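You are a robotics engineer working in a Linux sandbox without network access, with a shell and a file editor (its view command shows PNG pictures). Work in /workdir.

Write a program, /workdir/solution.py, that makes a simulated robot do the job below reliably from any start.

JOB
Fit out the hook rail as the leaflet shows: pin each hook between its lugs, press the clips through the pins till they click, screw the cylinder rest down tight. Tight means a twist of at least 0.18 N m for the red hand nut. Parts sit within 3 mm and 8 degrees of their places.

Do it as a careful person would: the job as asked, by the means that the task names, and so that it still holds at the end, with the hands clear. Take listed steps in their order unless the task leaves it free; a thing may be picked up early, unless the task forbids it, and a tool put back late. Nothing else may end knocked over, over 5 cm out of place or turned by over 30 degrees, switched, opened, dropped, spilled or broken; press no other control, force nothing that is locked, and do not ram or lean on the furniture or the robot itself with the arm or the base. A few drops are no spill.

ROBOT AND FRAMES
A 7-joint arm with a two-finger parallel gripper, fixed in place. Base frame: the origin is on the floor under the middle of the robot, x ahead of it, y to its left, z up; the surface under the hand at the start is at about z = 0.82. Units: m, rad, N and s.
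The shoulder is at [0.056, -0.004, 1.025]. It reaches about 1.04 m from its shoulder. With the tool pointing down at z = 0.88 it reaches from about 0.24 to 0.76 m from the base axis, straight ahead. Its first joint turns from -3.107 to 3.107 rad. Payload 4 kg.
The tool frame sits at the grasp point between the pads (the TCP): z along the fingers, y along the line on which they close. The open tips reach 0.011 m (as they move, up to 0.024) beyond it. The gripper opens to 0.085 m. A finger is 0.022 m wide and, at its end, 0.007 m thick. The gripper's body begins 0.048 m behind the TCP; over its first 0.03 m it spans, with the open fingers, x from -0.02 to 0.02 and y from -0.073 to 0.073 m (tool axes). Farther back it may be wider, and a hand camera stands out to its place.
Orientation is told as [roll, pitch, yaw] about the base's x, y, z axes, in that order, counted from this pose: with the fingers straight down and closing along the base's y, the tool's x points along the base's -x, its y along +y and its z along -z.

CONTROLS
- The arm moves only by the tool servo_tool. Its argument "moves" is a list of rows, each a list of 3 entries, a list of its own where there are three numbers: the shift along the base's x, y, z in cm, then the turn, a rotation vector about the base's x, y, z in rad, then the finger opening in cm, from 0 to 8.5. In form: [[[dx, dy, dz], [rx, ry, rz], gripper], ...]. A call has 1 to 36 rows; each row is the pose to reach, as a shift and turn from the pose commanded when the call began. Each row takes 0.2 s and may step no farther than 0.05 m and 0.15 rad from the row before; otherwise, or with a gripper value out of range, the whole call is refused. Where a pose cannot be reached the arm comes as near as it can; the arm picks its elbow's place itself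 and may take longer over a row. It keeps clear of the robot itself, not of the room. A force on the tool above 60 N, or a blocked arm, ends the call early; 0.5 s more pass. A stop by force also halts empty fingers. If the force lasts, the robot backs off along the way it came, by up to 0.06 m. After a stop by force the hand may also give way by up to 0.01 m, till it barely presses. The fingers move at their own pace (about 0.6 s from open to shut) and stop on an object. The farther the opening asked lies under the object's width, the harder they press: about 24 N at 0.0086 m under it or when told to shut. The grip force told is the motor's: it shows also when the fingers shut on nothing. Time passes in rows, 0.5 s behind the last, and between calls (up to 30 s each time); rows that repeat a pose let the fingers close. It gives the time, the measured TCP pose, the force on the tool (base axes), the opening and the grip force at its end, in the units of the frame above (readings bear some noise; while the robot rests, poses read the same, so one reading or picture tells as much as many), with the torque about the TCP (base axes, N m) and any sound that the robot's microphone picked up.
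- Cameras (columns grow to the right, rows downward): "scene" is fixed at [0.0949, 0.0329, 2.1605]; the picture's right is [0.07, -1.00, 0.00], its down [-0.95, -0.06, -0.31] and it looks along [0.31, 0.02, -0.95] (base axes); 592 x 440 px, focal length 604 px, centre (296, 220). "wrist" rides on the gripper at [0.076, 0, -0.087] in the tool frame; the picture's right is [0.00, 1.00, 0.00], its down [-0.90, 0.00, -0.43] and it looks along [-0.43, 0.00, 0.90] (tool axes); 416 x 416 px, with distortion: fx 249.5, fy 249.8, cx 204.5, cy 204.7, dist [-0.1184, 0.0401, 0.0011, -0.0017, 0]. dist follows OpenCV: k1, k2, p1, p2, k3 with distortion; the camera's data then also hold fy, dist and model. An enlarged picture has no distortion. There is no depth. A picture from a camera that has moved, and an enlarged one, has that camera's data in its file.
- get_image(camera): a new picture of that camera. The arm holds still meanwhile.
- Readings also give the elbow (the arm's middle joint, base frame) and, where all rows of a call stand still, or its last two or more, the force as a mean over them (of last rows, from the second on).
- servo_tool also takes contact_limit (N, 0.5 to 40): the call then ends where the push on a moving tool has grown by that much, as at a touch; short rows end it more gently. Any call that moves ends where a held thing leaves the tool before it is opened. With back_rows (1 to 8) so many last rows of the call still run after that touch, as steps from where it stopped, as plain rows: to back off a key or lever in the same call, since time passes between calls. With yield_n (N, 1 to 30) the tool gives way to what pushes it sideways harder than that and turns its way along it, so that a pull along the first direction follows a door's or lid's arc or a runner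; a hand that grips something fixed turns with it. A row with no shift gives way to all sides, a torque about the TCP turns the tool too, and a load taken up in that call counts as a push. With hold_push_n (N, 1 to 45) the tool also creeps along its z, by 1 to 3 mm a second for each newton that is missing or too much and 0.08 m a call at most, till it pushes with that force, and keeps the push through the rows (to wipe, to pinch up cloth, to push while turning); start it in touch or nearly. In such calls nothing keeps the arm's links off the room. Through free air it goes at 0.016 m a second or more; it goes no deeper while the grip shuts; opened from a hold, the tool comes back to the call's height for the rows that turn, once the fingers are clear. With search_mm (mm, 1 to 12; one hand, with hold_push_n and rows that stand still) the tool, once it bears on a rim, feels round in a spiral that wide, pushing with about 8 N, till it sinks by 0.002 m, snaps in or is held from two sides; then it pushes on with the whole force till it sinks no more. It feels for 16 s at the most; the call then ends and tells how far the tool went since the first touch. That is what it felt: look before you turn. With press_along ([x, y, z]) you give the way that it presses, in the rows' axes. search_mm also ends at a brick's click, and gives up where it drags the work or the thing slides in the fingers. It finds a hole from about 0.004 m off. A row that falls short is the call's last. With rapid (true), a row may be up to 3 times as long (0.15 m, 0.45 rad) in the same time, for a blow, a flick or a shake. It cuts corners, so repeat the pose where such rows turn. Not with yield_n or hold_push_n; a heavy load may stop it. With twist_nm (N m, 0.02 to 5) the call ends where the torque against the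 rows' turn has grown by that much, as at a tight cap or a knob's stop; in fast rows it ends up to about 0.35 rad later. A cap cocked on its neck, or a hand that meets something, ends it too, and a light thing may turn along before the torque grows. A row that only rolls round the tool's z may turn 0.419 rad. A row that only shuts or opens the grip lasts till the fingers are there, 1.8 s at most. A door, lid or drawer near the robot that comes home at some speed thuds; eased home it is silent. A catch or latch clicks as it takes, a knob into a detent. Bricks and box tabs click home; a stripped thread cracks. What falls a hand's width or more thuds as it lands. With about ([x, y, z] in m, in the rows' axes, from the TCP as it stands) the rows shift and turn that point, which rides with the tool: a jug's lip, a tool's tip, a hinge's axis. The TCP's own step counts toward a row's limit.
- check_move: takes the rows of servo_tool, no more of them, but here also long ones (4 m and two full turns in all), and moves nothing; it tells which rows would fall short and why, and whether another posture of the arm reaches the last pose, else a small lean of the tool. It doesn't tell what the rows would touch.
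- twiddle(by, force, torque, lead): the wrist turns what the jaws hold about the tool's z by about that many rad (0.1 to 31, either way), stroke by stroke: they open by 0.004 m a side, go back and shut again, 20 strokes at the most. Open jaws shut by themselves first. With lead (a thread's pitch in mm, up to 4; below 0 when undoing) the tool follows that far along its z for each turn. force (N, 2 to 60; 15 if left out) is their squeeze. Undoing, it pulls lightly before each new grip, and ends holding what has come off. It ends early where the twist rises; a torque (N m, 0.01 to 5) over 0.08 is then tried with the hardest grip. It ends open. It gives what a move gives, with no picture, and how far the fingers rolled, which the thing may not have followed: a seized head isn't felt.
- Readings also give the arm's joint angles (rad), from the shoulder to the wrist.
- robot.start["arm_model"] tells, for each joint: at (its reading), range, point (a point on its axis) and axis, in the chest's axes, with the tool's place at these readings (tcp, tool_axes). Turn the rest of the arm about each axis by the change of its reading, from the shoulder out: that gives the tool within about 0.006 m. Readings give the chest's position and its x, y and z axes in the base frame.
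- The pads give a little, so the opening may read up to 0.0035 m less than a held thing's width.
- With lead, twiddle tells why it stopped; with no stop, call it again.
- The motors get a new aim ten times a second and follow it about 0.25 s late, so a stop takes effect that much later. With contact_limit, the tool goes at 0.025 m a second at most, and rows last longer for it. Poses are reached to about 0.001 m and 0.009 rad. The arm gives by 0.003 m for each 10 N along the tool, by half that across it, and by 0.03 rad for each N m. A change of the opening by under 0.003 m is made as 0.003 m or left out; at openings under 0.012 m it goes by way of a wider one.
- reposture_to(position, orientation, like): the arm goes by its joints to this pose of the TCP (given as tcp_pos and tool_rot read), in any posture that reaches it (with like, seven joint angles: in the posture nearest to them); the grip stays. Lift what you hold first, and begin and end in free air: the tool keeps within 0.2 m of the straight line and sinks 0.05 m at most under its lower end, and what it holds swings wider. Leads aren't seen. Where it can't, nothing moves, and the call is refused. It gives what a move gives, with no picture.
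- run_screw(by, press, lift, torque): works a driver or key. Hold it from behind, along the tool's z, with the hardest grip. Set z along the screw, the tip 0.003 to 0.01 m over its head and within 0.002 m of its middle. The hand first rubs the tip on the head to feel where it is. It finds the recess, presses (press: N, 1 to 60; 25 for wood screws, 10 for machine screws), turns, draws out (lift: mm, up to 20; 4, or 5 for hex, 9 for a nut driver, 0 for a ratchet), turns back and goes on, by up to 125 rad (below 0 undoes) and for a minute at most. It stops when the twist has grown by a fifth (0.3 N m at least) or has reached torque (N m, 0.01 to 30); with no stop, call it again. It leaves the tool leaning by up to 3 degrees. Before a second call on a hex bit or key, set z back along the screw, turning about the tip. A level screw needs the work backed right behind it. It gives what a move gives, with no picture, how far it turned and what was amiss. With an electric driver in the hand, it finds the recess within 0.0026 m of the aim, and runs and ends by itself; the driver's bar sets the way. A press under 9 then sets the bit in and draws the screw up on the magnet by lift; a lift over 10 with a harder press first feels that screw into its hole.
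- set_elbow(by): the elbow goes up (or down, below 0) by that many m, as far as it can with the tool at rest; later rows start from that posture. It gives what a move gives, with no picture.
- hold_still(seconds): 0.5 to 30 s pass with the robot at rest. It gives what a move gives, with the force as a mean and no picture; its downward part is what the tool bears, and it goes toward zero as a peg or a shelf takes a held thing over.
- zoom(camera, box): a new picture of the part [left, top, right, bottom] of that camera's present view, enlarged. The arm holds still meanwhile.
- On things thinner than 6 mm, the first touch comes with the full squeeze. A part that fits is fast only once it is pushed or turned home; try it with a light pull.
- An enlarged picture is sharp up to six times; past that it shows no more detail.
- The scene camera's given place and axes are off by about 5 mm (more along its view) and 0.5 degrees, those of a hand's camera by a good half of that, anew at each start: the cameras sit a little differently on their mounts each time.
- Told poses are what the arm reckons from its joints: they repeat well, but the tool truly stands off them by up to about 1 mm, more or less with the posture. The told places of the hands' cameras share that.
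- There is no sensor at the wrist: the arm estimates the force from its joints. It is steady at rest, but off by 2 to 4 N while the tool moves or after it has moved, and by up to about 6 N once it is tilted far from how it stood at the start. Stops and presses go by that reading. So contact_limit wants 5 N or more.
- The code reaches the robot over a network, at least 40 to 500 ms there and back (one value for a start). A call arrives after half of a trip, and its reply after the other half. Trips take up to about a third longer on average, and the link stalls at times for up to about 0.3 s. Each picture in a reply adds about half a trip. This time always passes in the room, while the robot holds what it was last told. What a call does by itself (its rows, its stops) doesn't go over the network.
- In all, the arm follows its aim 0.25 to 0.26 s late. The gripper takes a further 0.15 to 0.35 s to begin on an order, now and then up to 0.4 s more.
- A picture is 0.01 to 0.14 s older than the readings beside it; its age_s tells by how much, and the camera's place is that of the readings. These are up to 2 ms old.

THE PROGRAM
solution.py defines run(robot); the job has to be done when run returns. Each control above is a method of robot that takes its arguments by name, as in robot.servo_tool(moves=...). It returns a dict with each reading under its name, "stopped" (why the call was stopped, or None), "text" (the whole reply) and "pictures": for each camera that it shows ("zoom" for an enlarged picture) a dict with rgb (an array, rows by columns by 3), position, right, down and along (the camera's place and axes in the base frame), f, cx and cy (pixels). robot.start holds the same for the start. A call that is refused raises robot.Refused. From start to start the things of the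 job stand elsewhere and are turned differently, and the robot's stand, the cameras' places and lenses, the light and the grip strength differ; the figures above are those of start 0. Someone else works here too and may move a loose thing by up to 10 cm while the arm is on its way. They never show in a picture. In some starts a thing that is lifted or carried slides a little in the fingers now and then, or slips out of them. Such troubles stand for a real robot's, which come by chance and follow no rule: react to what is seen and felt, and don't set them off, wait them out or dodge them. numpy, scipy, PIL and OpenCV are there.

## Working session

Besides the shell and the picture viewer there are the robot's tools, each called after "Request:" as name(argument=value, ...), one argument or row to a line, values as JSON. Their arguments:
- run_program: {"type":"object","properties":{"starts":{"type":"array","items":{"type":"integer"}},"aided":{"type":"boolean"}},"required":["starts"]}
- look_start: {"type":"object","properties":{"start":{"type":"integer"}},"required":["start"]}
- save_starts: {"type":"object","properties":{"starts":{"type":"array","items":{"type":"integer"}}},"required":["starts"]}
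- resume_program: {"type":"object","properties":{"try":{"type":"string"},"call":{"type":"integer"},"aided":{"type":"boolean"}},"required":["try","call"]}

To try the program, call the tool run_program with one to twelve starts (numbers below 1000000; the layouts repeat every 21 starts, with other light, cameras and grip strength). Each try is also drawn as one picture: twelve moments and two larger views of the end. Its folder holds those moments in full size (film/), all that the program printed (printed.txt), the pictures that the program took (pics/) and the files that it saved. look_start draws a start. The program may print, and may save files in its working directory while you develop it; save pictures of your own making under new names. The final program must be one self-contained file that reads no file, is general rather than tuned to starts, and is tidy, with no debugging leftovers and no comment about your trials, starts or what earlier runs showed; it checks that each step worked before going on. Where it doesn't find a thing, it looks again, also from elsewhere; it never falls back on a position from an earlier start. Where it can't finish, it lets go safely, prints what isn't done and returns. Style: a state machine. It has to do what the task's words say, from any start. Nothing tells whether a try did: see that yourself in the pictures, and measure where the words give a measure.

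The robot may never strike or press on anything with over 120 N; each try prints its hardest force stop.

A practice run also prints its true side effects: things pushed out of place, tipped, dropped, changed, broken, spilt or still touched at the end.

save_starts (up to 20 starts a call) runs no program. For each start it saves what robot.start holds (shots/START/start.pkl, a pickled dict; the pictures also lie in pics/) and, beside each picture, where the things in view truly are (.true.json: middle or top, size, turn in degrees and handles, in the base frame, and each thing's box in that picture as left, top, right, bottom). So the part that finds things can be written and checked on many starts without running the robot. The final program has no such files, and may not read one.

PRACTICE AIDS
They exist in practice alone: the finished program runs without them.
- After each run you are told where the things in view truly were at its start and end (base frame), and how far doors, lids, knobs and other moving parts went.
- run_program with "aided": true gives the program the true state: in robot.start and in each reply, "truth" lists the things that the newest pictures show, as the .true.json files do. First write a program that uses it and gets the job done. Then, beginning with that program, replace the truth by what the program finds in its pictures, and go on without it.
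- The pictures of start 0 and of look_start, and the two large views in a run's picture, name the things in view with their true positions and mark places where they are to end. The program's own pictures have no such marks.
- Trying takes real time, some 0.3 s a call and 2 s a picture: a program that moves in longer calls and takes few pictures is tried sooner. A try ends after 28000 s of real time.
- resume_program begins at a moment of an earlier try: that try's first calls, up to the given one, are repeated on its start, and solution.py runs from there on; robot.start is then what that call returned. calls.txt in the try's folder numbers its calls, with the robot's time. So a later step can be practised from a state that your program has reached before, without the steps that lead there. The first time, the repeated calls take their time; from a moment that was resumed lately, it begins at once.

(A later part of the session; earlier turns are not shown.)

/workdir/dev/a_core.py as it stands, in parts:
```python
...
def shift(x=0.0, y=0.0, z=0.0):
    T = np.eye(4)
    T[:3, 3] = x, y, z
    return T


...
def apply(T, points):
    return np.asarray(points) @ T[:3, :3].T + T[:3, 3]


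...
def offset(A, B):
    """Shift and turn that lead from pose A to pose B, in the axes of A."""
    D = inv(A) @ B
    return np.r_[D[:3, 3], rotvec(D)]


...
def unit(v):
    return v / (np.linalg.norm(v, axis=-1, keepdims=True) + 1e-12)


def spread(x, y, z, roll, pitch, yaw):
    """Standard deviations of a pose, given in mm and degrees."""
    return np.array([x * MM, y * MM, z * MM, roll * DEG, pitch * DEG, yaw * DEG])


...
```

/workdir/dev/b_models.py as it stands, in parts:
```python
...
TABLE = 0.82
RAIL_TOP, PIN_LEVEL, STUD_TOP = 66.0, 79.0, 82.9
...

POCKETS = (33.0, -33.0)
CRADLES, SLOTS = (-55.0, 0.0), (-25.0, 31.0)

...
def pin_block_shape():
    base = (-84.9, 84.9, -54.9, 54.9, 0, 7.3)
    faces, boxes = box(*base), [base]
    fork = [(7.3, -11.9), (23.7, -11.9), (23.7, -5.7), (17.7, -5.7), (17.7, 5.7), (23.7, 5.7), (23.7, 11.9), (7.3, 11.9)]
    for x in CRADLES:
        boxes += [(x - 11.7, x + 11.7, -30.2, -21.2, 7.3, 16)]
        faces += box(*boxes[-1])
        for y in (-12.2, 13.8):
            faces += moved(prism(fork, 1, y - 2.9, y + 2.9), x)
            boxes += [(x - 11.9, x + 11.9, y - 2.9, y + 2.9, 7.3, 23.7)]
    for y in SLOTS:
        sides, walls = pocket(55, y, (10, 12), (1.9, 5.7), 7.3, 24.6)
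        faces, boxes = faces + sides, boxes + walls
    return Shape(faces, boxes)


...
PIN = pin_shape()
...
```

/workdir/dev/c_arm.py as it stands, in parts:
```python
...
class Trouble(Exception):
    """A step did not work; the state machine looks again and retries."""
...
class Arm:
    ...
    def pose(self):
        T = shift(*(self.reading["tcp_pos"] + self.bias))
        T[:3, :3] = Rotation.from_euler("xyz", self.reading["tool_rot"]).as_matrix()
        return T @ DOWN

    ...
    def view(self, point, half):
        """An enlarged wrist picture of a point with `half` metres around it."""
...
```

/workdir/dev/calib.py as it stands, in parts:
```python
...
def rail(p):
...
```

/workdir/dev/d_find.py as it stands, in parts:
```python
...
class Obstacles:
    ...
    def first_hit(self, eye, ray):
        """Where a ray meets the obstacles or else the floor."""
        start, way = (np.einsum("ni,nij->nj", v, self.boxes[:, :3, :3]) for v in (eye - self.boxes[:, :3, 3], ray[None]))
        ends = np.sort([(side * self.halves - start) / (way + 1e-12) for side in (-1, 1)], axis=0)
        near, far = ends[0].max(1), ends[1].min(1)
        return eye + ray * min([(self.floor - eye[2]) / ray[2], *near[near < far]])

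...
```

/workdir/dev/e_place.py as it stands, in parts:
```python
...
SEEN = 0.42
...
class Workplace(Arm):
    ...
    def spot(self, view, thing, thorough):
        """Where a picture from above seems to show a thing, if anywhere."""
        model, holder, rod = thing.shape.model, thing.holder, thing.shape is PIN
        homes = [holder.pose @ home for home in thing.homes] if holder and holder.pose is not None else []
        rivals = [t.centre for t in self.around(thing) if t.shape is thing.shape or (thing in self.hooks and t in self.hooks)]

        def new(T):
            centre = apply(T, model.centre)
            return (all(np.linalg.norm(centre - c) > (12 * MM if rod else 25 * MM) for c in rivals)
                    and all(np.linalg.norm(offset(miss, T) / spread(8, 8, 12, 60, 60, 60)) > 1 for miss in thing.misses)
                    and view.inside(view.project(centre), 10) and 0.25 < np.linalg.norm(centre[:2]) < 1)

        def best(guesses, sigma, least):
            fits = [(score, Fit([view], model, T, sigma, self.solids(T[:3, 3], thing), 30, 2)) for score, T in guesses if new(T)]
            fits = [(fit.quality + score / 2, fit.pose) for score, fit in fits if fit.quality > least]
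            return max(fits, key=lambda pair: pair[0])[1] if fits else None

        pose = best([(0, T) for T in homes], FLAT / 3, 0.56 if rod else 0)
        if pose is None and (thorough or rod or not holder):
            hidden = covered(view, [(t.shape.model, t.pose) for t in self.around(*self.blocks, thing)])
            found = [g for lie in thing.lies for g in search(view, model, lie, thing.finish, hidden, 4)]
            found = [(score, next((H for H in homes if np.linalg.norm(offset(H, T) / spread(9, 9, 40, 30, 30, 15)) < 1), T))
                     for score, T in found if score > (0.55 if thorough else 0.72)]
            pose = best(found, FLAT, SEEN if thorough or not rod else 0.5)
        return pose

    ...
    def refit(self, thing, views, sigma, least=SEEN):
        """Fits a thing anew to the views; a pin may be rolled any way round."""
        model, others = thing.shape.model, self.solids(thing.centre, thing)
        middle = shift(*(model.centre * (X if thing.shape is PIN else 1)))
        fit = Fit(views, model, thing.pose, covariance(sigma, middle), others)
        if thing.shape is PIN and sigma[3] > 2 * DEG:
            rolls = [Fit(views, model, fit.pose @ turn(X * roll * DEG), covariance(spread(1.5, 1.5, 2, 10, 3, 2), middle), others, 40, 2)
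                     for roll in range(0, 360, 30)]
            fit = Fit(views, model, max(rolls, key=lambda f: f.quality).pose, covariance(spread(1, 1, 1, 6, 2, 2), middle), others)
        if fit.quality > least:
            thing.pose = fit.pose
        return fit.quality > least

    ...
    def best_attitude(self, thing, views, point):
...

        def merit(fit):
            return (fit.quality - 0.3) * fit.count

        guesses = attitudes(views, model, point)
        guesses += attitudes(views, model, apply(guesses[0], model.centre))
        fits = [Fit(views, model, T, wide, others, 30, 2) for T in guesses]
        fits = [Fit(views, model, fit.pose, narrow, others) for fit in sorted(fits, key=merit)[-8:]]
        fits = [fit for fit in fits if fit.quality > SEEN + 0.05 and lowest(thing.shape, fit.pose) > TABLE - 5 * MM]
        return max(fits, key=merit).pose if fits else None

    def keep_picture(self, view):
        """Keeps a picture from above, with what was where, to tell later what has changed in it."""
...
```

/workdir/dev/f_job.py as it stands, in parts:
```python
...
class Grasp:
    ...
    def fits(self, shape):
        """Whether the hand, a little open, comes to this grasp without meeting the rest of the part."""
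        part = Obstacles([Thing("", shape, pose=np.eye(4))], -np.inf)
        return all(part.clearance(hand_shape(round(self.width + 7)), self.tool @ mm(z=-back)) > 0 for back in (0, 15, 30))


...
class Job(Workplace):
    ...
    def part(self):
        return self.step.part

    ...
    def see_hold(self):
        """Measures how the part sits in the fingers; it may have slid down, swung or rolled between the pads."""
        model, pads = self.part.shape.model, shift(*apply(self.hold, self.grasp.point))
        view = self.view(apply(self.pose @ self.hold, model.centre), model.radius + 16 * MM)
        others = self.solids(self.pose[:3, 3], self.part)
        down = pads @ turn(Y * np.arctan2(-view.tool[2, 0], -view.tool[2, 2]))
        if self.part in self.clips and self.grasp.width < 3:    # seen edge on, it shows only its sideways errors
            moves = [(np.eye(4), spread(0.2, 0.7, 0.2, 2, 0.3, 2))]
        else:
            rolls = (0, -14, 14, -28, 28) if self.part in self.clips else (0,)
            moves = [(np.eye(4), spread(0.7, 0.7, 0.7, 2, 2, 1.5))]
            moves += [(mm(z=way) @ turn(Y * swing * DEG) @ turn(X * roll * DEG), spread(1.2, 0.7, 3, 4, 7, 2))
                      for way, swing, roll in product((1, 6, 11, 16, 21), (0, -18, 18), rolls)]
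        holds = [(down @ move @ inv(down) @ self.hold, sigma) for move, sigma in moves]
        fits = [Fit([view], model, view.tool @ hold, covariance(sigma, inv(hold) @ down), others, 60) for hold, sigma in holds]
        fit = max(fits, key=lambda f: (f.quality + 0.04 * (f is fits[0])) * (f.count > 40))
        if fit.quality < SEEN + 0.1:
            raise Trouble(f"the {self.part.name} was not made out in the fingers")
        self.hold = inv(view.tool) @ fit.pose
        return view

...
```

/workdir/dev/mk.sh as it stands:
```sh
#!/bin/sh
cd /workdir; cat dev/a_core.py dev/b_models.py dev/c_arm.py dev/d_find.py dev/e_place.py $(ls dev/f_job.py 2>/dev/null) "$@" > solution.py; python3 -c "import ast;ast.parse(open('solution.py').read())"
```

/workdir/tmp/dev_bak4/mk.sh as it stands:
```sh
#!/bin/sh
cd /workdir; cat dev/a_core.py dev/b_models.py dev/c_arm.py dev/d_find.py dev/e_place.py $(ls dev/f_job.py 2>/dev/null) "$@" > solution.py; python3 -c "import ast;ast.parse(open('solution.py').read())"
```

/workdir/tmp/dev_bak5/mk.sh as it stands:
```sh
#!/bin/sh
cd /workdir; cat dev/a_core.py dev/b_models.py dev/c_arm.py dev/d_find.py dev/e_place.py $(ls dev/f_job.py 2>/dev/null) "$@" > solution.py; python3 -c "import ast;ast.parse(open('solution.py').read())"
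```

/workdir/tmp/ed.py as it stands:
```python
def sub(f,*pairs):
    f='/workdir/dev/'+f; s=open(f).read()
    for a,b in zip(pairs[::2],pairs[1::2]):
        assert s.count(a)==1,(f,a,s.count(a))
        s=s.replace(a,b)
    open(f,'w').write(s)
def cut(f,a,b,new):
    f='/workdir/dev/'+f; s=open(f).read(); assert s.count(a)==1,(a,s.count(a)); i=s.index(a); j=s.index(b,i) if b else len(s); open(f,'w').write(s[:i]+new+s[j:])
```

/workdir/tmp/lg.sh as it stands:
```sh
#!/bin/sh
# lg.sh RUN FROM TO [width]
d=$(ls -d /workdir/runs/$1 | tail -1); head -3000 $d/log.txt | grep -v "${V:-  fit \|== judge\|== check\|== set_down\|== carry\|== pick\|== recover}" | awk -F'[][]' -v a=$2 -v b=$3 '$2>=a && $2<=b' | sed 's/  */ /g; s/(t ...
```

```bash
cd /workdir; cat > tmp/e.py <<'E'
exec(open('/workdir/tmp/ed.py').read())
sub('f_job.py','''        fit = max(fits, key=lambda f: (f.quality + 0.04 * (f is fits[0])) * (f.count > 40))
        if fit.quality < SEEN + 0.1:
            raise Trouble(f"the {self.part.name} was not made out in the fingers")
        self.hold = inv(view.tool) @ fit.pose
''','''
        def merit(fit):
            """The farther the part is to have slid, the better the picture has to bear it out."""
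            slide = np.linalg.norm(apply(fit.pose, model.points) - apply(fits[0].pose, model.points), axis=1).mean()
            return fit.quality - 0.007 * slide / MM + 0.03 * (fit is fits[0])

        fair = [fit for fit in fits if fit.count > 40 and fit.quality > (SEEN - 0.04 if fit is fits[0] else SEEN + 0.1)]
        if not fair:
            raise Trouble(f"the {self.part.name} was not made out in the fingers")
        self.hold = inv(view.tool) @ max(fair, key=merit).pose
''')
sub('e_place.py','''        """Fits a thing anew to the views; a pin may be rolled any way round."""
''','''        """Fits a thing anew to the views; a pin may be rolled any way round, unless its flat is on the rail's key."""
''','''        if thing.shape is PIN and sigma[3] > 2 * DEG:
''','''        x, y, z = apply(inv(self.rail.pose), fit.pose[:3, 3]) / MM
        if thing.shape is PIN and sigma[3] > 2 * DEG and not (abs(x) < 122 and np.hypot(y, z - PIN_LEVEL) < 3):
''','''        def best(guesses, sigma, least):
''','''        def settled(T):
            """A pose at the table's level, moved into a home or on to a block's base if the sight line meets one."""
            ray = unit(apply(T, model.centre) - view.eye)
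            blocks = Obstacles([block for block in self.blocks if block.pose is not None])
            raised = shift(*(ray / ray[2] * min(blocks.first_hit(view.eye, ray)[2] - TABLE, BLOCK_BASE * MM))) @ T
            return next((H for H in homes if np.linalg.norm(offset(H, T) / spread(9, 9, 40, 30, 30, 15)) < 1), raised)

        def best(guesses, sigma, least):
''','''            found = [(score, next((H for H in homes if np.linalg.norm(offset(H, T) / spread(9, 9, 40, 30, 30, 15)) < 1), T))
                     for score, T in found if score > (0.55 if thorough else 0.72)]
''','''            found = [(score, settled(T)) for score, T in found if score > (0.55 if thorough else 0.72)]
''')
sub('b_models.py','''POCKETS = (33.0, -33.0)
''','''BLOCK_BASE, POCKETS = 7.3, (33.0, -33.0)
''','base = (-84.9, 84.9, -54.9, 54.9, 0, 7.3)','base = (-84.9, 84.9, -54.9, 54.9, 0, BLOCK_BASE)')
E
python3 tmp/e.py; V="zzzz" tmp/lg.sh 040_start11 0 520 150 | grep -n "PIN\|TROUBLE\|seat miss\|mount" | sed -n 1,200p | awk 'NR>14' | head -50
```

```text
55:[130] seat miss [577.38 162.29 827.74 -2.37 -1. -42.28] fitted False
73:[168] seat miss [-0.38 -0.02 -0.6 -2.7 -0.15 0.17] fitted True
78:[179] seat miss [213.76 699.18 840.81 -0.01 -0.31 -47.59] fitted False
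93:[210] seat miss [-0.41 0.73 -0.03 -0.25 -0.14 -0.8 ] fitted True
95:[224] fit PIN [224] 0.0 331 d [-0.14 -0.06 0.83 0.01 0.06 -0.06]
96:[224] fit PIN [224] 0.0 359 d [ 0.02 0. 0.03 -0.01 0.02 -0. ]
98:[248] fit PIN [248] 0.13 170 d [-1.12 0.07 -2.8 0.16 1.52 -3.74]
99:[248] fit PIN [248] 0.17 202 d [-0.08 -0.12 -0.06 -0.06 -0.1 0.38]
101:[279] fit PIN [279] 0.36 144 d [-3.92 0.07 0.6 0.2 -0.24 0.08]
102:[279] fit PIN [279] 0.45 244 d [ 0.23 -0.1 -0.09 -0.91 -0.53 0.5 ]
103:[281] fit PIN [279, 281] 0.39 249 d [ 2.06 -1.6 -1.39 1.34 3.05 -3.23]
104:[281] fit PIN [279, 281] 0.46 189 d [-0.02 0. -0.08 -0.29 0.5 0.04]
106:[281] seat miss [476.37 241.93 824.36 -69.16 2.43 56.63] fitted False
110:[286] !! TROUBLE the right pin was not felt where it should be
113:[295] fit PIN [295] 0.4 156 d [-0.47 -0.92 0.77 0.97 -2. -3.54]
114:[295] fit PIN [295] 0.49 240 d [-0.22 0.14 0.1 -0.14 0.16 -0.23]
115:[297] fit PIN [295, 297] 0.41 209 d [ 1.22 -0.71 -0.78 1.18 2.39 -2.7 ]
116:[297] fit PIN [295, 297] 0.45 195 d [-0.02 0.03 0.01 0.11 0.08 0.14]
118:[297] seat miss [476.01 242.28 824.27 -65.77 2.21 56.81] fitted False
122:[302] !! TROUBLE the right pin was not felt where it should be
126:[322] fit PIN [322] 0.73 264 d [ 0.83 0.19 -0.98 1.85 -0.52 -0.03]
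127:[322] fit PIN [322] 0.73 263 d [ 0. -0. 0.02 0.09 0.03 0.01]
128:[324] fit PIN [322, 324] 0.72 567 d [-1.03 -0.03 0.6 -0.59 -0.17 0.01]
129:[324] fit PIN [322, 324] 0.72 562 d [ 0. 0. -0. 0.01 -0. -0. ]
131:[324] seat miss [476.31 242.64 833.7 -0.31 2.04 55.93] fitted False
134:[328] fit PIN [328] 0.74 301 d [ 0.2 -0.25 0.14 0.2 0.51 0.02]
145:[349] fit PIN [349] 0.71 180 d [-0.64 -0.2 -0.97 1.81 0.12 0.28]
146:[349] fit PIN [349] 0.72 180 d [-0.07 0. 0.07 0.24 0.02 -0. ]
147:[351] fit PIN [349, 351] 0.69 412 d [-0.27 0.01 0.25 1.07 0.12 0.07]
148:[351] fit PIN [349, 351] 0.69 417 d [-0. -0. 0. 0.38 -0.02 -0.02]
150:[351] seat miss [ -0.74 -0.23 -0.13 -43.05 -0.15 0.17] fitted False
153:[355] fit PIN [355] 0.67 180 d [ 0.07 0.22 -0.04 -0.01 0.02 -0.29]
157:[366] !! TROUBLE the right pin was not made out in the fingers
160:[367] !! TROUBLE the right pin was not made out in the fingers
163:[368] !! TROUBLE the right pin was not made out in the fingers
166:[369] !! TROUBLE the right pin was not made out in the fingers
169:[370] !! TROUBLE the right pin was not made out in the fingers
178:[404] fit PIN [404] 0.65 286 d [ 0.88 0.52 -0.97 2.75 -0.21 -0.21]
179:[404] fit PIN [404] 0.65 287 d [ 0.03 -0. -0.02 0.09 -0.01 0. ]
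180:[406] fit PIN [404, 406] 0.57 582 d [-0.86 -0.1 0.62 2.32 0.32 -0.01]
181:[406] fit PIN [404, 406] 0.57 582 d [ 0. -0. -0. 0.14 -0.01 0.01]
183:[406] seat miss [ 42.77 508.13 825.54 -0.91 2.23 134.73] fitted False
186:[410] fit PIN [410] 0.76 298 d [ 0.13 -0.14 0.03 -0.03 0.19 0.12]
195:[434] fit PIN [434] 0.7 184 d [-0.23 0.21 -1.37 0.55 0.02 0.09]
196:[434] fit PIN [434] 0.68 175 d [-0.23 -0.12 0.2 -0.08 0.07 0. ]
197:[436] fit PIN [434, 436] 0.67 391 d [ 0.53 0.28 -0.48 1.26 -0.08 -0.03]
198:[436] fit PIN [434, 436] 0.71 391 d [-0.01 -0.02 0.01 0.16 -0. -0.02]
200:[436] seat miss [ -0.38 0.46 -0.74 -44.91 -0.11 0.13] fitted False
203:[440] fit PIN [440] 0.63 175 d [ 0.15 -0.27 0.04 -0.03 0.17 -0.15]
212:[467] fit PIN [467] 0.59 288 d [-0.23 2.16 -2.32 -1.89 2.3 1.12]
```

```bash
cd /workdir; dev/mk.sh dev/dbg.py
```

```text
(no output)
```

Request:
run_program(
  starts=[12,14,15,16,17,18],
  aided=true,
)

```text
start 12: the program ran to its end; ended at 1418 s after 573 calls; force stops 0; side effects: none; picture: runs/042_start12/film.png
truly, at the start (base frame, m): cylinder hook middle [0.068, 0.589, 0.873], turned -28.0 degrees; clevis pin middle [0.491, 0.32, 0.845], turned 14.0 degrees; hose hook middle [0.01, 0.622, 0.865], turned -28.0 degrees; clevis pin middle [0.473, 0.251, 0.836], turned 135.0 degrees; cylinder rest middle [0.249, 0.403, 0.828], turned -165.0 degrees; hitch clip middle [0.504, 0.21, 0.852], turned -76.0 degrees; hitch clip middle [0.559, 0.224, 0.852], turned -76.0 degrees; red hand nut middle [0.367, 0.337, 0.83], turned 157.0 degrees
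truly, at the end (base frame, m): cylinder hook middle [0.267, 0.605, 0.931], turned -45.0 degrees; clevis pin middle [0.275, 0.609, 0.901], turned -43.0 degrees; hose hook middle [0.415, 0.459, 0.923], turned -45.0 degrees; clevis pin middle [0.418, 0.466, 0.901], turned 134.0 degrees; cylinder rest middle [0.335, 0.525, 0.894], turned -45.0 degrees; hitch clip middle [0.401, 0.469, 0.91], turned 134.0 degrees; hitch clip middle [0.293, 0.606, 0.91], turned -45.0 degrees; red hand nut middle [0.347, 0.537, 0.9], turned -112.0 degrees; leaflet middle [0.472, 0.681, 0.953], turned -36.0 degrees; pin block middle [0.508, 0.268, 0.832], turned -76.0 degrees; hook block middle [0.043, 0.613, 0.829], turned -28.0 degrees
Trouble: the arm stopped (stopped in row 4: the held thing left the tool).
The hook rail is fitted out.

start 14: the program ran to its end; ended at 1679 s after 748 calls; force stops 0; side effects: none; picture: runs/042_start14/film.png
truly, at the start (base frame, m): cylinder hook middle [0.086, 0.491, 0.873], turned -64.0 degrees; clevis pin middle [0.406, 0.309, 0.826], turned 135.0 degrees; hose hook middle [0.059, 0.551, 0.865], turned -64.0 degrees; clevis pin middle [0.628, 0.271, 0.845], turned 73.0 degrees; cylinder rest middle [0.249, 0.472, 0.828], turned 11.0 degrees; hitch clip middle [0.676, 0.242, 0.852], turned -17.0 degrees; hitch clip middle [0.692, 0.295, 0.852], turned -17.0 degrees; red hand nut middle [0.294, 0.372, 0.83], turned 2.0 degrees; hook block middle [0.08, 0.525, 0.829], turned -64.0 degrees
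truly, at the end (base frame, m): cylinder hook middle [0.267, 0.534, 0.931], turned -45.0 degrees; clevis pin middle [0.275, 0.539, 0.901], turned -43.0 degrees; hose hook middle [0.415, 0.388, 0.923], turned -45.0 degrees; clevis pin middle [0.418, 0.395, 0.901], turned 134.0 degrees; cylinder rest middle [0.336, 0.455, 0.894], turned -45.0 degrees; hitch clip middle [0.293, 0.535, 0.911], turned -47.0 degrees; hitch clip middle [0.401, 0.398, 0.91], turned 134.0 degrees; red hand nut middle [0.347, 0.467, 0.9], turned -21.0 degrees; leaflet middle [0.517, 0.638, 0.953], turned -48.0 degrees; hook block middle [0.08, 0.525, 0.829], turned -64.0 degrees
Trouble: the left clip was not made out in the fingers.
Trouble: the left clip was not made out in the fingers.
Trouble: the left clip was not made out in the fingers.
Trouble: the left clip was not made out in the fingers.
Trouble: the left clip was not made out in the fingers.
Trouble: the hand nut is no longer where it was.
The hook rail is fitted out.

start 15: the program ran to its end; ended at 1096 s after 455 calls; force stops 0; side effects: none; picture: runs/042_start15/film.png
truly, at the start (base frame, m): cylinder hook middle [0.658, 0.041, 0.873], turned -135.0 degrees; clevis pin middle [0.4, -0.484, 0.845], turned -34.0 degrees; hose hook middle [0.706, 0.087, 0.865], turned -135.0 degrees; clevis pin middle [0.369, -0.529, 0.845], turned -34.0 degrees; cylinder rest middle [0.568, -0.094, 0.828], turned -124.0 degrees; hitch clip middle [0.327, -0.567, 0.852], turned -124.0 degrees; hitch clip middle [0.373, -0.599, 0.852], turned -124.0 degrees; red hand nut middle [0.419, -0.156, 0.83], turned -77.0 degrees; pin block middle [0.373, -0.532, 0.832], turned -124.0 degrees
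truly, at the end (base frame, m): cylinder hook middle [0.64, -0.16, 0.931], turned -135.0 degrees; clevis pin middle [0.645, -0.169, 0.901], turned -135.0 degrees; hose hook middle [0.494, -0.308, 0.923], turned -135.0 degrees; clevis pin middle [0.501, -0.312, 0.901], turned 44.0 degrees; cylinder rest middle [0.561, -0.229, 0.894], turned -135.0 degrees; hitch clip middle [0.642, -0.186, 0.91], turned -134.0 degrees; hitch clip middle [0.504, -0.294, 0.91], turned 45.0 degrees; red hand nut middle [0.573, -0.24, 0.9], turned -22.0 degrees; leaflet middle [0.765, -0.316, 0.953], turned -121.0 degrees; hook block middle [0.688, 0.058, 0.829], turned -135.0 degrees
Trouble: the right clip is no longer where it was.
The hook rail is fitted out.

start 16: the program ran to its end; ended at 1925 s after 1000 calls; force stops 0; side effects: none; picture: runs/042_start16/film.png
truly, at the start (base frame, m): cylinder hook middle [0.057, 0.512, 0.873], turned -80.0 degrees; clevis pin middle [0.275, 0.228, 0.831], turned -51.0 degrees; hose hook middle [0.047, 0.577, 0.865], turned -80.0 degrees; clevis pin middle [0.379, 0.246, 0.845], turned 81.0 degrees; cylinder rest middle [0.262, 0.437, 0.828], turned 14.0 degrees; hitch clip middle [0.431, 0.224, 0.852], turned -9.0 degrees; hitch clip middle [0.439, 0.279, 0.852], turned -9.0 degrees; red hand nut middle [0.185, 0.329, 0.83], turned 23.0 degrees; pin block middle [0.379, 0.25, 0.832], turned -9.0 degrees
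truly, at the end (base frame, m): cylinder hook middle [0.267, 0.534, 0.931], turned -45.0 degrees; clevis pin middle [0.418, 0.395, 0.901], turned 134.0 degrees; hose hook middle [0.415, 0.387, 0.923], turned -45.0 degrees; clevis pin middle [0.275, 0.539, 0.901], turned -43.0 degrees; cylinder rest middle [0.262, 0.437, 0.828], turned 14.0 degrees; hitch clip middle [0.401, 0.398, 0.911], turned 133.0 degrees; hitch clip middle [0.292, 0.535, 0.911], turned -45.0 degrees; red hand nut middle [0.185, 0.329, 0.83], turned 23.0 degrees; leaflet middle [0.467, 0.608, 0.953], turned -54.0 degrees; pin block middle [0.379, 0.25, 0.832], turned -9.0 degrees; hook block middle [0.06, 0.546, 0.829], turned -80.0 degrees
Trouble: the arm stopped (stopped in row 5: the held thing left the tool).
Not done: right clip, cylinder rest, hand nut.

start 17: the program ran to its end; ended at 1558 s after 614 calls; force stops 0; side effects: none; picture: runs/042_start17/film.png
truly, at the start (base frame, m): cylinder hook middle [0.224, 0.541, 0.873], turned -37.0 degrees; clevis pin middle [0.551, 0.267, 0.828], turned -155.0 degrees; hose hook middle [0.172, 0.582, 0.865], turned -37.0 degrees; clevis pin middle [0.602, 0.122, 0.845], turned -154.0 degrees; cylinder rest middle [0.378, 0.342, 0.828], turned 151.0 degrees; hitch clip middle [0.625, 0.074, 0.852], turned -68.0 degrees; hitch clip middle [0.677, 0.095, 0.852], turned -68.0 degrees; red hand nut middle [0.627, 0.301, 0.83], turned -87.0 degrees; hook block middle [0.203, 0.568, 0.829], turned -37.0 degrees
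truly, at the end (base frame, m): cylinder hook middle [0.373, 0.498, 0.931], turned -45.0 degrees; clevis pin middle [0.381, 0.503, 0.901], turned -44.0 degrees; hose hook middle [0.521, 0.352, 0.923], turned -45.0 degrees; clevis pin middle [0.524, 0.359, 0.901], turned 133.0 degrees; cylinder rest middle [0.441, 0.419, 0.894], turned -45.0 degrees; hitch clip middle [0.399, 0.5, 0.91], turned -45.0 degrees; hitch clip middle [0.507, 0.363, 0.91], turned 133.0 degrees; red hand nut middle [0.453, 0.431, 0.9], turned -171.0 degrees; leaflet middle [0.548, 0.596, 0.953], turned -40.0 degrees; hook block middle [0.203, 0.568, 0.829], turned -37.0 degrees
Trouble: the cylinder hook stuck 25 mm before its seat.
Trouble: the right pin was not found.
The hook rail is fitted out.

start 18: the program ran to its end; ended at 722 s after 377 calls; force stops 0; side effects: none; picture: runs/042_start18/film.png
truly, at the start (base frame, m): cylinder hook middle [0.162, 0.656, 0.873], turned -21.0 degrees; clevis pin middle [0.391, 0.292, 0.832], turned 92.0 degrees; hose hook middle [0.101, 0.681, 0.865], turned -21.0 degrees; clevis pin middle [0.42, 0.203, 0.833], turned 88.0 degrees; cylinder rest middle [0.333, 0.402, 0.828], turned -6.0 degrees; red hand nut middle [0.608, 0.262, 0.83], turned -70.0 degrees; hook block middle [0.134, 0.676, 0.829], turned -21.0 degrees
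truly, at the end (base frame, m): cylinder hook middle [0.301, 0.57, 0.931], turned -45.0 degrees; clevis pin middle [0.31, 0.574, 0.901], turned -43.0 degrees; hose hook middle [0.451, 0.422, 0.923], turned -45.0 degrees; clevis pin middle [0.054, 0.477, 0.828], turned -49.0 degrees; cylinder rest middle [0.333, 0.402, 0.828], turned -6.0 degrees; hitch clip middle [0.5, 0.18, 0.852], turned -47.0 degrees; hitch clip middle [0.328, 0.571, 0.91], turned -44.0 degrees; red hand nut middle [0.608, 0.262, 0.83], turned -70.0 degrees; leaflet middle [0.545, 0.685, 0.953], turned -42.0 degrees; pin block middle [0.476, 0.232, 0.832], turned -47.0 degrees; hook block middle [0.134, 0.676, 0.829], turned -21.0 degrees
Trouble: the arm cannot rise.
Trouble: the arm cannot rise.
Trouble: the arm cannot rise.
Trouble: the arm cannot rise.
Trouble: the arm stopped (stopped in row 4: the held thing left the tool).
Trouble: the arm cannot rise.
Trouble: reposture_to was refused: it found no way there; nothing moved.
Trouble: reposture_to was refused: it found no way there; nothing moved.
Trouble: reposture_to was refused: it found no way there; nothing moved.
Trouble: reposture_to was refused: it found no way there; nothing moved.
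Trouble: reposture_to was refused: it found no way there; nothing moved.
Trouble: reposture_to was refused: it found no way there; nothing moved.
Trouble: reposture_to was refused: it found no way there; nothing moved.
Not done: right pin, right clip, cylinder rest, hand nut.
```

```bash
cd /workdir; tmp/lg.sh 042_start18 150 400 170 | head -70
```

```text
[151] {} stop: None {'stops so far': 5} F [-0.1 1.55 -0.38] w 85.2
[152] seat miss [532.88 208.71 827.94 -2.29 -0.13 -47.24] fitted False
[152] grasp [[0.0, 9.4, 37.8], 21.3, 0.1, 180, 0, -7, 8, 15] gap 33 slant 7 0.1 s
[153] {} stop: None {'stops so far': 5} F [-0.04 1.61 -0.42] w 33.6
[154] {} stop: None {'stops so far': 5} F [ 0.25 2.23 -0.71] w 33.6
[155] {} stop: None {'stops so far': 5} F [ 0.46 0.47 -1.65] w 33.6
[157] {} stop: None {'stops so far': 5} F [ 1.06 0.95 -0.54] w 33.6
[158] {'cl': 8} stop: None {'stops so far': 5} F [-0.48 1.03 0.29] w 33.6
[159] {} stop: None {'stops so far': 5} F [-0.59 0.51 0.94] w 20.8
[160] {'cl': 15} stop: None {'stops so far': 5} F [-0.13 0.47 -2.33] w 20.8
[161] hold change [-0.31 -0.04 -0.03 2.46 0.19 -0.33] w 20.8 grip 22.3 q 0.72
[162] {} stop: None {'stops so far': 5} F [ 1.5 -0.02 -0.41] w 20.8
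[163] {} stop: None {'stops so far': 5} F [ 0.55 1.09 -1.51] w 20.8
[164] {} stop: None {'stops so far': 5} F [ 0.55 0.31 -2.26] w 20.8
[165] hold change [-0.21 -0. 0.25 -0.05 0.1 -0.07] w 20.8 grip 21.5 q 0.79
[166] {'cl': 6} stop: None {'stops so far': 5} F [ 1.1 0.21 -2.02] w 20.8
[167] {} stop: None {'stops so far': 5} F [ 1.26 1.05 -1.21] w 20.8
[168] {'cl': 5} stop: row 18: touch {'stops so far': 5} F [0.9 0.6 0.5] w 20.8
[168] part vs goal [-0.1 -0.37 0.06 -0.05 0.01 0.14]
[168] == press left clip t 327
[169] {} stop: None {'stops so far': 5} F [0.35 0.11 8.97] w 20.8
[170] {} stop: None {'stops so far': 5} F [ 0.33 -0.12 11.15] w 20.8
[171] {} stop: None {'stops so far': 5} F [ 0.84 -0.32 12.3 ] w 21.2
[172] {} stop: None {'heard': 'snap', 'stops so far': 5} F [ 0.75 -0.26 12.2 ] w 20.8
[173] {} stop: None {'stops so far': 5} F [0.67 0.15 3.77] w 20.8
[174] {} stop: None {'stops so far': 5} F [0.65 1.11 0.87] w 33.2
[175] {} stop: None {'stops so far': 5} F [ 0.44 1.47 -1.16] w 33.2
[176] {} stop: None {'stops so far': 5} F [ 0.5 1. -0.8] w 33.2
[177] {} stop: None {'stops so far': 5} F [-0.13 1.82 -2.36] w 33.2
[178] {} stop: None {'stops so far': 5} F [-0.3 1.77 -2.58] w 85.2
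[180] {} stop: None {'stops so far': 5} F [ 0.23 1.92 -2.81] w 85.2
[181] {} stop: None {'stops so far': 5} F [ 0.11 0.85 -1.28] w 85.2
[182] {} stop: None {'stops so far': 5} F [ 0.5 0.6 -1.6] w 85.2
[183] {} stop: None {'stops so far': 5} F [ 1. 0.71 -0.57] w 85.2
[184] {} stop: None {'stops so far': 5} F [ 1.53 1.98 -2.39] w 85.2
[185] {} stop: None {'stops so far': 5} F [ 0.68 1.49 -2.37] w 85.2
[186] seat miss [-0.85 -0.06 0.15 -2.35 0.11 0.45] fitted True
[186] == find hose hook t 360
[187] {} stop: None {'stops so far': 5} F [ 0.37 1.92 -3.19] w 85.2
[188] {} stop: None {'stops so far': 5} F [ 1.11 0.93 -0.31] w 85.2
[189] {} stop: None {'stops so far': 5} F [ 0.9 0.1 -0.9] w 85.2
[190] {} stop: None {'stops so far': 5} F [1.58 0. 0.18] w 85.2
[191] {} stop: None {'stops so far': 5} F [ 0.55 1.98 -1.73] w 85.2
[193] {} stop: None {'stops so far': 5} F [ 1.11 1.87 -1. ] w 85.2
[194] {} stop: None {'stops so far': 5} F [ 0.41 0.31 -0.73] w 85.2
[195] {} stop: None {'stops so far': 5} F [0.95 0.78 0.51] w 85.2
[196] {} stop: None {'stops so far': 5} F [ 1.06 0.95 -0.71] w 85.2
[198] {} stop: None {'stops so far': 5} F [ 1.24 0.6 -0.28] w 85.2
[199] {} stop: None {'stops so far': 5} F [ 1.22 0.46 -0.24] w 85.2
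[200] {} stop: None {'stops so far': 5} F [ 0.6 0.9 -0.1] w 85.2
[201] {} stop: None {'stops so far': 5} F [ 1.66 0.42 -0.52] w 85.2
[202] {} stop: None {'stops so far': 5} F [ 1.51 0.36 -1.66] w 85.2
[203] {} stop: None {'stops so far': 5} F [ 1.46 0. -2.28] w 85.2
[204] seat miss [103.43 686.81 841.07 -0.22 -0.2 -20.58] fitted False
[204] grasp [[0, -5, 37], 12, 0.3, -90, ('lean', 12), ('depth', 21)] gap 24 slant 12 0.0 s
[205] {} stop: None {'stops so far': 5} F [ 1.61 -0.22 -2.06] w 24.4
[206] {} stop: None {'stops so far': 5} F [ 1.39 0.71 -1.18] w 24.4
[207] {} stop: None {'stops so far': 5} F [ 1.17 0.94 -1.28] w 24.4
[209] {'cl': 8} stop: None {'stops so far': 5} F [ 1.72 0.32 -1.44] w 24.4
[210] {} stop: None {'stops so far': 5} F [ 1.27 0.67 -0.98] w 12.0
[211] {'cl': 15} stop: None {'stops so far': 5} F [ 1.11 0.71 -1.83] w 12.0
[212] hold change [ 0.03 -0.22 0.15 -0.15 0.59 -0.11] w 12.0 grip 21.2 q 0.88
[213] {} stop: None {'stops so far': 5} F [ 1.33 0.42 -2.16] w 12.0
[214] {} stop: None {'stops so far': 5} F [ 1.02 1.03 -1.65] w 12.0
[215] {} stop: None {'stops so far': 5} F [ 0.47 0. -2.65] w 12.0
[216] {} stop: None {'stops so far': 5} F [ 2.02 0.69 -2.5 ] w 12.0
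[217] hold change [-0.2 0.03 -0.02 -0.03 0.4 -0.23] w 12.0 grip 21.5 q 0.9
[218] {'cl': 6} stop: None {'stops so far': 5} F [ 1.2 0.74 -1.51] w 12.0
[219] {} stop: None {'stops so far': 5} F [ 0.85 0.51 -1.72] w 12.0
[220] {'cl': 5} stop: row 26: touch {'stops so far': 5} F [ 1.5 0.4 -1. ] w 12.0
```

```bash
cd /workdir; tmp/lg.sh 042_start16 300 1000 140 | grep -v "hold change\|^\[[0-9]*\] {} F" | head -120
```

```text
[300] seat miss [-1.46 0.03 0.16 -1.31 0.91 0.06] fitted True
[300] == find hose hook t 588
[308] seat miss [ 54.02 578.82 840.22 -0.1 -0.12 -79.5 ] fitted False
[308] grasp [[0, -5, 37], 12, 0.0, -90, ('lean', 0), ('depth', 21)] gap 24 slant 0 0.0 s
[325] {'cl': 5} stop: row 9: touch {} F [ 1.2 0.4 -4.4] w 12.0
[325] part vs goal [-0.16 0.54 22.03 -0.08 0.06 0.12]
[325] >> feel_round 
[327] {'cl': 5} stop: row 7: touch {} F [ 2. 0.6 -3.6] w 12.0
[327] part vs goal [0.11 0.33 9.34 0.03 0.06 0.12]
[327] >> feel_round 
[329] {'cl': 5} stop: row 5: touch {} F [ 2.3 1.9 -3.1] w 12.0
[329] part vs goal [ 0.54 0.03 -0.07 -0.08 -0.05 0.12]
[337] seat miss [ 0.34 0.21 -0.03 -0.21 0.13 -0.12] fitted True
[337] == find right pin t 660
[351] seat miss [ 262.78 239.55 829.82 -125.91 -3.69 -50.29] fitted False
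[351] grasp [[19, 0, 0], 10.0, 3.0, 180, -135, -45, -6.5, 4.5] gap 22 slant 42 5.4 s
[360] goal cost 20
[365] goal cost 20
[370] {'cl': 5} F [ 3.16 -2.49 3.15] w 9.6
[370] part vs goal [-1.53 -0.04 -0.39 0.22 0.06 -0.12]
[378] seat miss [187.86 473.4 829.72 -81.63 -89.66 88.15] fitted False
[378] grasp [[19, 0, 0], 10.0, 3.6, 0, 0, 45, 7.8, 3.2] gap 22 slant 45 2.3 s
[386] {'cl': 15} F [-0.08 1.71 -5.62] w 10.0
[387] goal cost 10
[393] goal cost 10
[400] part vs goal [ 0.16 -0.06 -2.88 0.03 0.28 -0.35]
[411] seat miss [197.97 465.16 825.91 -0.65 2.23 149.76] fitted False
[411] grasp [[-4.9, 0.0, 0.0], 22.0, 1.7, 0, -5, -3, 10, 3] gap 34 slant 6 0.4 s
[432] {'cl': 10} stop: row 21: touch {} F [ 1.6 0.4 -2.7] w 22.0
[432] part vs goal [-25.61 0.49 -0.41 -0.03 0.51 -0.19]
[432] >> feel_round 
[434] {'cl': 10} F [ 7.43 -4.94 -3.39] w 22.0
[434] part vs goal [ 0.67 -0.54 -0.51 -0.2 0.23 -0.09]
[443] seat miss [-0.13 -0.7 0.18 -0.56 0.17 0.04] fitted True
[443] == find right clip t 872
[449] seat miss [429.11 213.57 827.23 -2.2 -0.96 -10.55] fitted False
[449] grasp [[0.0, 9.4, 37.8], 21.3, 0.0, 180, 0, -10, 8, 15] gap 33 slant 9 0.0 s
[467] {'cl': 5} stop: row 18: touch {} F [ 2.7 1.1 -0.8] w 21.2
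[467] part vs goal [-0. -0.11 0.53 -0.03 0.31 0.28]
[467] == press right clip t 921
[481] seat miss [-1.24 -0.84 1.28 -5.54 0.63 1.83] fitted False
[481] grasp [[0.0, 9.4, 37.8], 21.3, 0.1, 180, 0, -7, 8, 15] gap 33 slant 10 0.0 s
[486] == push_on right clip t 959
[488] {'cl': 5} stop: row 5: touch {} F [-0.6 0.4 -1. ] w 21.2
[488] part vs goal [ 0.21 0.04 1.11 -0.06 -0. 0.1 ]
[488] == press right clip t 962
[502] seat miss [-1.15 -0.71 1.36 -3.98 0.08 0.18] fitted False
[502] grasp [[0.0, 9.4, 37.8], 21.3, 0.1, 180, 0, -7, 8, 15] gap 33 slant 8 0.0 s
[507] == push_on right clip t 999
[509] {'cl': 5} stop: row 3: touch {} F [ 0.5 1.9 -2.1] w 21.2
[509] part vs goal [ 0.2 -0.35 1.26 0.06 -0.01 -0.18]
[509] == press right clip t 1002
[524] seat miss [-2.06 -0.07 0.78 -5.01 0.66 -0.83] fitted False
[524] grasp [[0.0, 9.4, 37.8], 21.3, 0.1, 180, 0, -7, 8, 15] gap 28 slant 9 0.0 s
[530] == push_on right clip t 1041
[532] {'cl': 5} stop: row 5: touch {} F [ 2.4 1.5 -2. ] w 20.8
[532] part vs goal [-0.01 -0.46 1.07 -0.1 -0.03 0. ]
[532] == press right clip t 1044
[546] seat miss [-1.13 -0.89 1.45 -3.96 -0.94 -5.63] fitted False
[546] grasp [[0.0, 9.4, 37.8], 21.3, 0.1, 180, 0, -7, 8, 15] gap 28 slant 7 0.1 s
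[552] == push_on right clip t 1083
[554] {'cl': 5} stop: row 5: touch {} F [0.1 0.4 2.1] w 20.8
[554] part vs goal [-0.31 -0.24 0.96 -0.09 0.23 0.03]
[554] == press right clip t 1086
[568] seat miss [-1.33 -1.08 1.3 -4.78 0.12 -6.26] fitted False
[568] grasp [[0.0, 9.4, 37.8], 21.3, 0.1, 180, 0, -7, 8, 15] gap 28 slant 8 0.1 s
[574] == push_on right clip t 1124
[576] {'cl': 5} stop: row 5: touch {} F [ 1.2 0.1 -0.5] w 21.2
[576] part vs goal [-0.32 0.48 1.25 -0.15 0.08 -0.09]
[576] == press right clip t 1128
[590] seat miss [-1.53 -0.98 1.3 -4.45 0.74 -3.24] fitted False
[590] grasp [[0.0, 9.4, 37.8], 21.3, 0.1, 180, 0, -7, 8, 15] gap 33 slant 9 0.0 s
[596] == push_on right clip t 1166
[598] {'cl': 5} stop: row 4: touch {} F [0. 1.7 0.8] w 20.8
[598] part vs goal [-0.13 -0.5 0.57 -0.13 -0.07 -0.19]
[598] == press right clip t 1169
[612] seat miss [-1.31 3.72 -0.5 1.32 0.17 -1.34] fitted False
[612] grasp [[0.0, 9.4, 37.8], 21.3, 0.1, 180, 0, -7, 8, 15] gap 33 slant 7 0.0 s
[624] {'cl': 5} stop: row 20: touch {} F [1.04 0.85 5.61] w 20.8
[624] part vs goal [-0.68 0.12 0.06 -0.13 0.46 0.09]
[624] == press right clip t 1222
[639] seat miss [-0.86 -1.27 1.01 -4.92 -0.58 3.5 ] fitted False
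[639] grasp [[0.0, 9.4, 37.8], 21.3, 0.1, 180, 0, -7, 8, 15] gap 33 slant 8 0.0 s
[647] == push_on right clip t 1264
[649] {'cl': 5} stop: row 5: touch {} F [ 0.7 0.7 -1.3] w 21.2
[649] part vs goal [-0.14 0.68 1.07 0.31 0.04 -0.24]
[649] == press right clip t 1268
[663] seat miss [-0.71 -0.89 0.98 -4.28 -1.04 -1.19] fitted False
[663] grasp [[0.0, 9.4, 37.8], 21.3, 0.1, 180, 0, -7, 8, 15] gap 33 slant 7 0.0 s
[668] == push_on right clip t 1304
[670] {'cl': 5} stop: row 4: touch {} F [ 0.8 -0.3 0.4] w 21.2
[670] part vs goal [-0.07 -0.18 1.17 -0.18 -0.02 0.03]
[670] == press right clip t 1308
[684] seat miss [-0.97 -1.1 1.4 -5.28 -0.45 -3.91] fitted False
[684] grasp [[0.0, 9.4, 37.8], 21.3, 0.1, 180, 0, -7, 8, 15] gap 33 slant 8 0.0 s
[692] == push_on right clip t 1349
[694] {'cl': 5} stop: row 6: touch {} F [-0.5 2.7 -1.2] w 20.8
[694] part vs goal [-0.33 0.44 0.72 0.26 0.1 -0.13]
[694] == press right clip t 1352
[708] seat miss [-1.18 -0.88 0.97 -3.35 -0.43 -4.75] fitted False
[708] grasp [[0.0, 9.4, 37.8], 21.3, 0.1, 180, 0, -7, 8, 15] gap 28 slant 7 0.0 s
[714] == push_on right clip t 1390
[716] {'cl': 5} stop: row 5: touch {} F [ 1.2 1. -0.9] w 21.2
[716] part vs goal [-0.06 -0.12 1.07 0.26 -0.24 -0.2 ]
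[716] == press right clip t 1394
[730] seat miss [-1.93 0.2 0.18 -4.99 2.03 -5.93] fitted False
[730] grasp [[0.0, 9.4, 37.8], 21.3, 0.1, 180, 0, -7, 8, 15] gap 28 slant 10 0.0 s
[736] == push_on right clip t 1432
[738] {'cl': 5} stop: row 3: touch {} F [ 0.5 2.6 -2.9] w 20.8
[738] part vs goal [-0.06 -0.2 0.76 0.07 -0.13 -0.01]
[738] == press right clip t 1436
[752] seat miss [-1.06 -0.98 0.57 -2.92 0.16 -2.75] fitted False
[752] grasp [[0.0, 9.4, 37.8], 21.3, 0.1, 180, 0, -7, 8, 15] gap 33 slant 8 0.0 s
[758] == push_on right clip t 1473
[760] {'cl': 5} stop: row 6: touch {} F [ 1.46 -0.48 1.49] w 21.2
[760] part vs goal [-0.29 0.21 1.03 -0.3 0.24 -0.08]
[760] == press right clip t 1477
[775] seat miss [-0.68 -1.97 0.94 -5.77 -1.07 -1.16] fitted False
[775] grasp [[0.0, 9.4, 37.8], 21.3, 0.1, 180, 0, -7, 8, 15] gap 33 slant 8 0.0 s
[781] == push_on right clip t 1518
```

```bash
cd /workdir; tmp/lg.sh 042_start16 455 535 140 | head -60; grep -n "snap" runs/042_start16/log.txt | cut -c1-120; tmp/lg.sh 042_start16 960 1000 140 | tail -22
```

```text
[458] hold change [ 0.13 0.23 0.33 0.51 -0.21 -0.59] w 21.2 grip 23.0 q 0.64
[465] hold change [-0.48 -0.12 0.3 -0.17 0.44 -0.73] w 21.2 grip 22.8 q 0.73
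[467] {'cl': 5} stop: row 18: touch {} F [ 2.7 1.1 -0.8] w 21.2
[467] part vs goal [-0. -0.11 0.53 -0.03 0.31 0.28]
[467] == press right clip t 921
[468] {} F [ 0.06 -0.59 9.97] w 21.2
[469] {} F [-0.52 -0.31 9.98] w 21.2
[470] {} F [0.48 1.4 8.88] w 20.8
[471] {} F [-0.82 1.21 10.34] w 20.8
[480] {} F [ 1.05 2.81 -4.96] w 85.2
[481] seat miss [-1.24 -0.84 1.28 -5.54 0.63 1.83] fitted False
[481] grasp [[0.0, 9.4, 37.8], 21.3, 0.1, 180, 0, -7, 8, 15] gap 33 slant 10 0.0 s
[482] {} F [ 1.18 3.13 -5.17] w 33.5
[486] == push_on right clip t 959
[488] {'cl': 5} stop: row 5: touch {} F [-0.6 0.4 -1. ] w 21.2
[488] part vs goal [ 0.21 0.04 1.11 -0.06 -0. 0.1 ]
[488] == press right clip t 962
[489] {} F [-1.12 -0.63 8.85] w 21.2
[490] {} F [-1.33 2.17 10.63] w 20.8
[491] {} F [ 0.02 1.85 10.38] w 20.8
[492] {} F [ 0.26 0.79 11.97] w 20.8
[502] seat miss [-1.15 -0.71 1.36 -3.98 0.08 0.18] fitted False
[502] grasp [[0.0, 9.4, 37.8], 21.3, 0.1, 180, 0, -7, 8, 15] gap 33 slant 8 0.0 s
[507] == push_on right clip t 999
[509] {'cl': 5} stop: row 3: touch {} F [ 0.5 1.9 -2.1] w 21.2
[509] part vs goal [ 0.2 -0.35 1.26 0.06 -0.01 -0.18]
[509] == press right clip t 1002
[510] {} F [-1.22 1.51 8.34] w 21.2
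[511] {} F [-1.31 0.08 9.75] w 20.8
[512] {} F [-1.96 0.69 9.48] w 20.8
[513] {} F [-0.2 2.63 9.92] w 20.8
[524] seat miss [-2.06 -0.07 0.78 -5.01 0.66 -0.83] fitted False
[524] grasp [[0.0, 9.4, 37.8], 21.3, 0.1, 180, 0, -7, 8, 15] gap 28 slant 9 0.0 s
[530] == push_on right clip t 1041
[532] {'cl': 5} stop: row 5: touch {} F [ 2.4 1.5 -2. ] w 20.8
[532] part vs goal [-0.01 -0.46 1.07 -0.1 -0.03 0. ]
[532] == press right clip t 1044
[533] {} F [ 0.66 -0.49 9.04] w 20.8
[534] {} F [ 0.39 -1.62 11.19] w 20.8
[535] {} F [-0.02 -0.73 9.88] w 20.8
143:[283]   call servo_tool {} stop: None {'heard': 'snap'} F [-0.23 -1.61 11.8 ] M [-0.17  0.42  0.06] w 20.8
[961] {'cl': 5} stop: row 6: touch {} F [-1.3 1.1 -2.1] w 21.2
[961] part vs goal [-0.03 0.43 0.93 -0.01 -0.07 -0.21]
[961] == press right clip t 1856
[962] {} F [-2.81 0.62 9.73] w 21.2
[963] {} F [-2.11 0.79 10.39] w 20.8
[964] {} F [-1.71 1.76 11.28] w 20.8
[974] seat miss [-1.02 -1. 1.38 -4.99 -0.73 -5.04] fitted False
[974] grasp [[0.0, 9.4, 37.8], 21.3, 0.1, 180, 0, -7, 8, 15] gap 33 slant 8 0.0 s
[982] == push_on right clip t 1893
[984] {'cl': 5} stop: row 5: touch {} F [-1.2 2.1 -0.8] w 20.8
[984] part vs goal [ 0.11 -0.52 1.32 -0.09 0.02 0.06]
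[984] == press right clip t 1896
[985] {} F [-1.76 1.5 9.81] w 20.8
[986] {} F [ 0.16 0.2 10.56] w 20.8
[987] {} F [ 0.47 1.02 10.14] w 20.8
[988] {} F [-0.38 1.34 10.87] w 20.8
[998] seat miss [-1.51 -0.9 1.24 -4.04 0.31 -1.37] fitted False
[998] == finish right clip t 1922
[1000] peak MB 236 cpu 108
```

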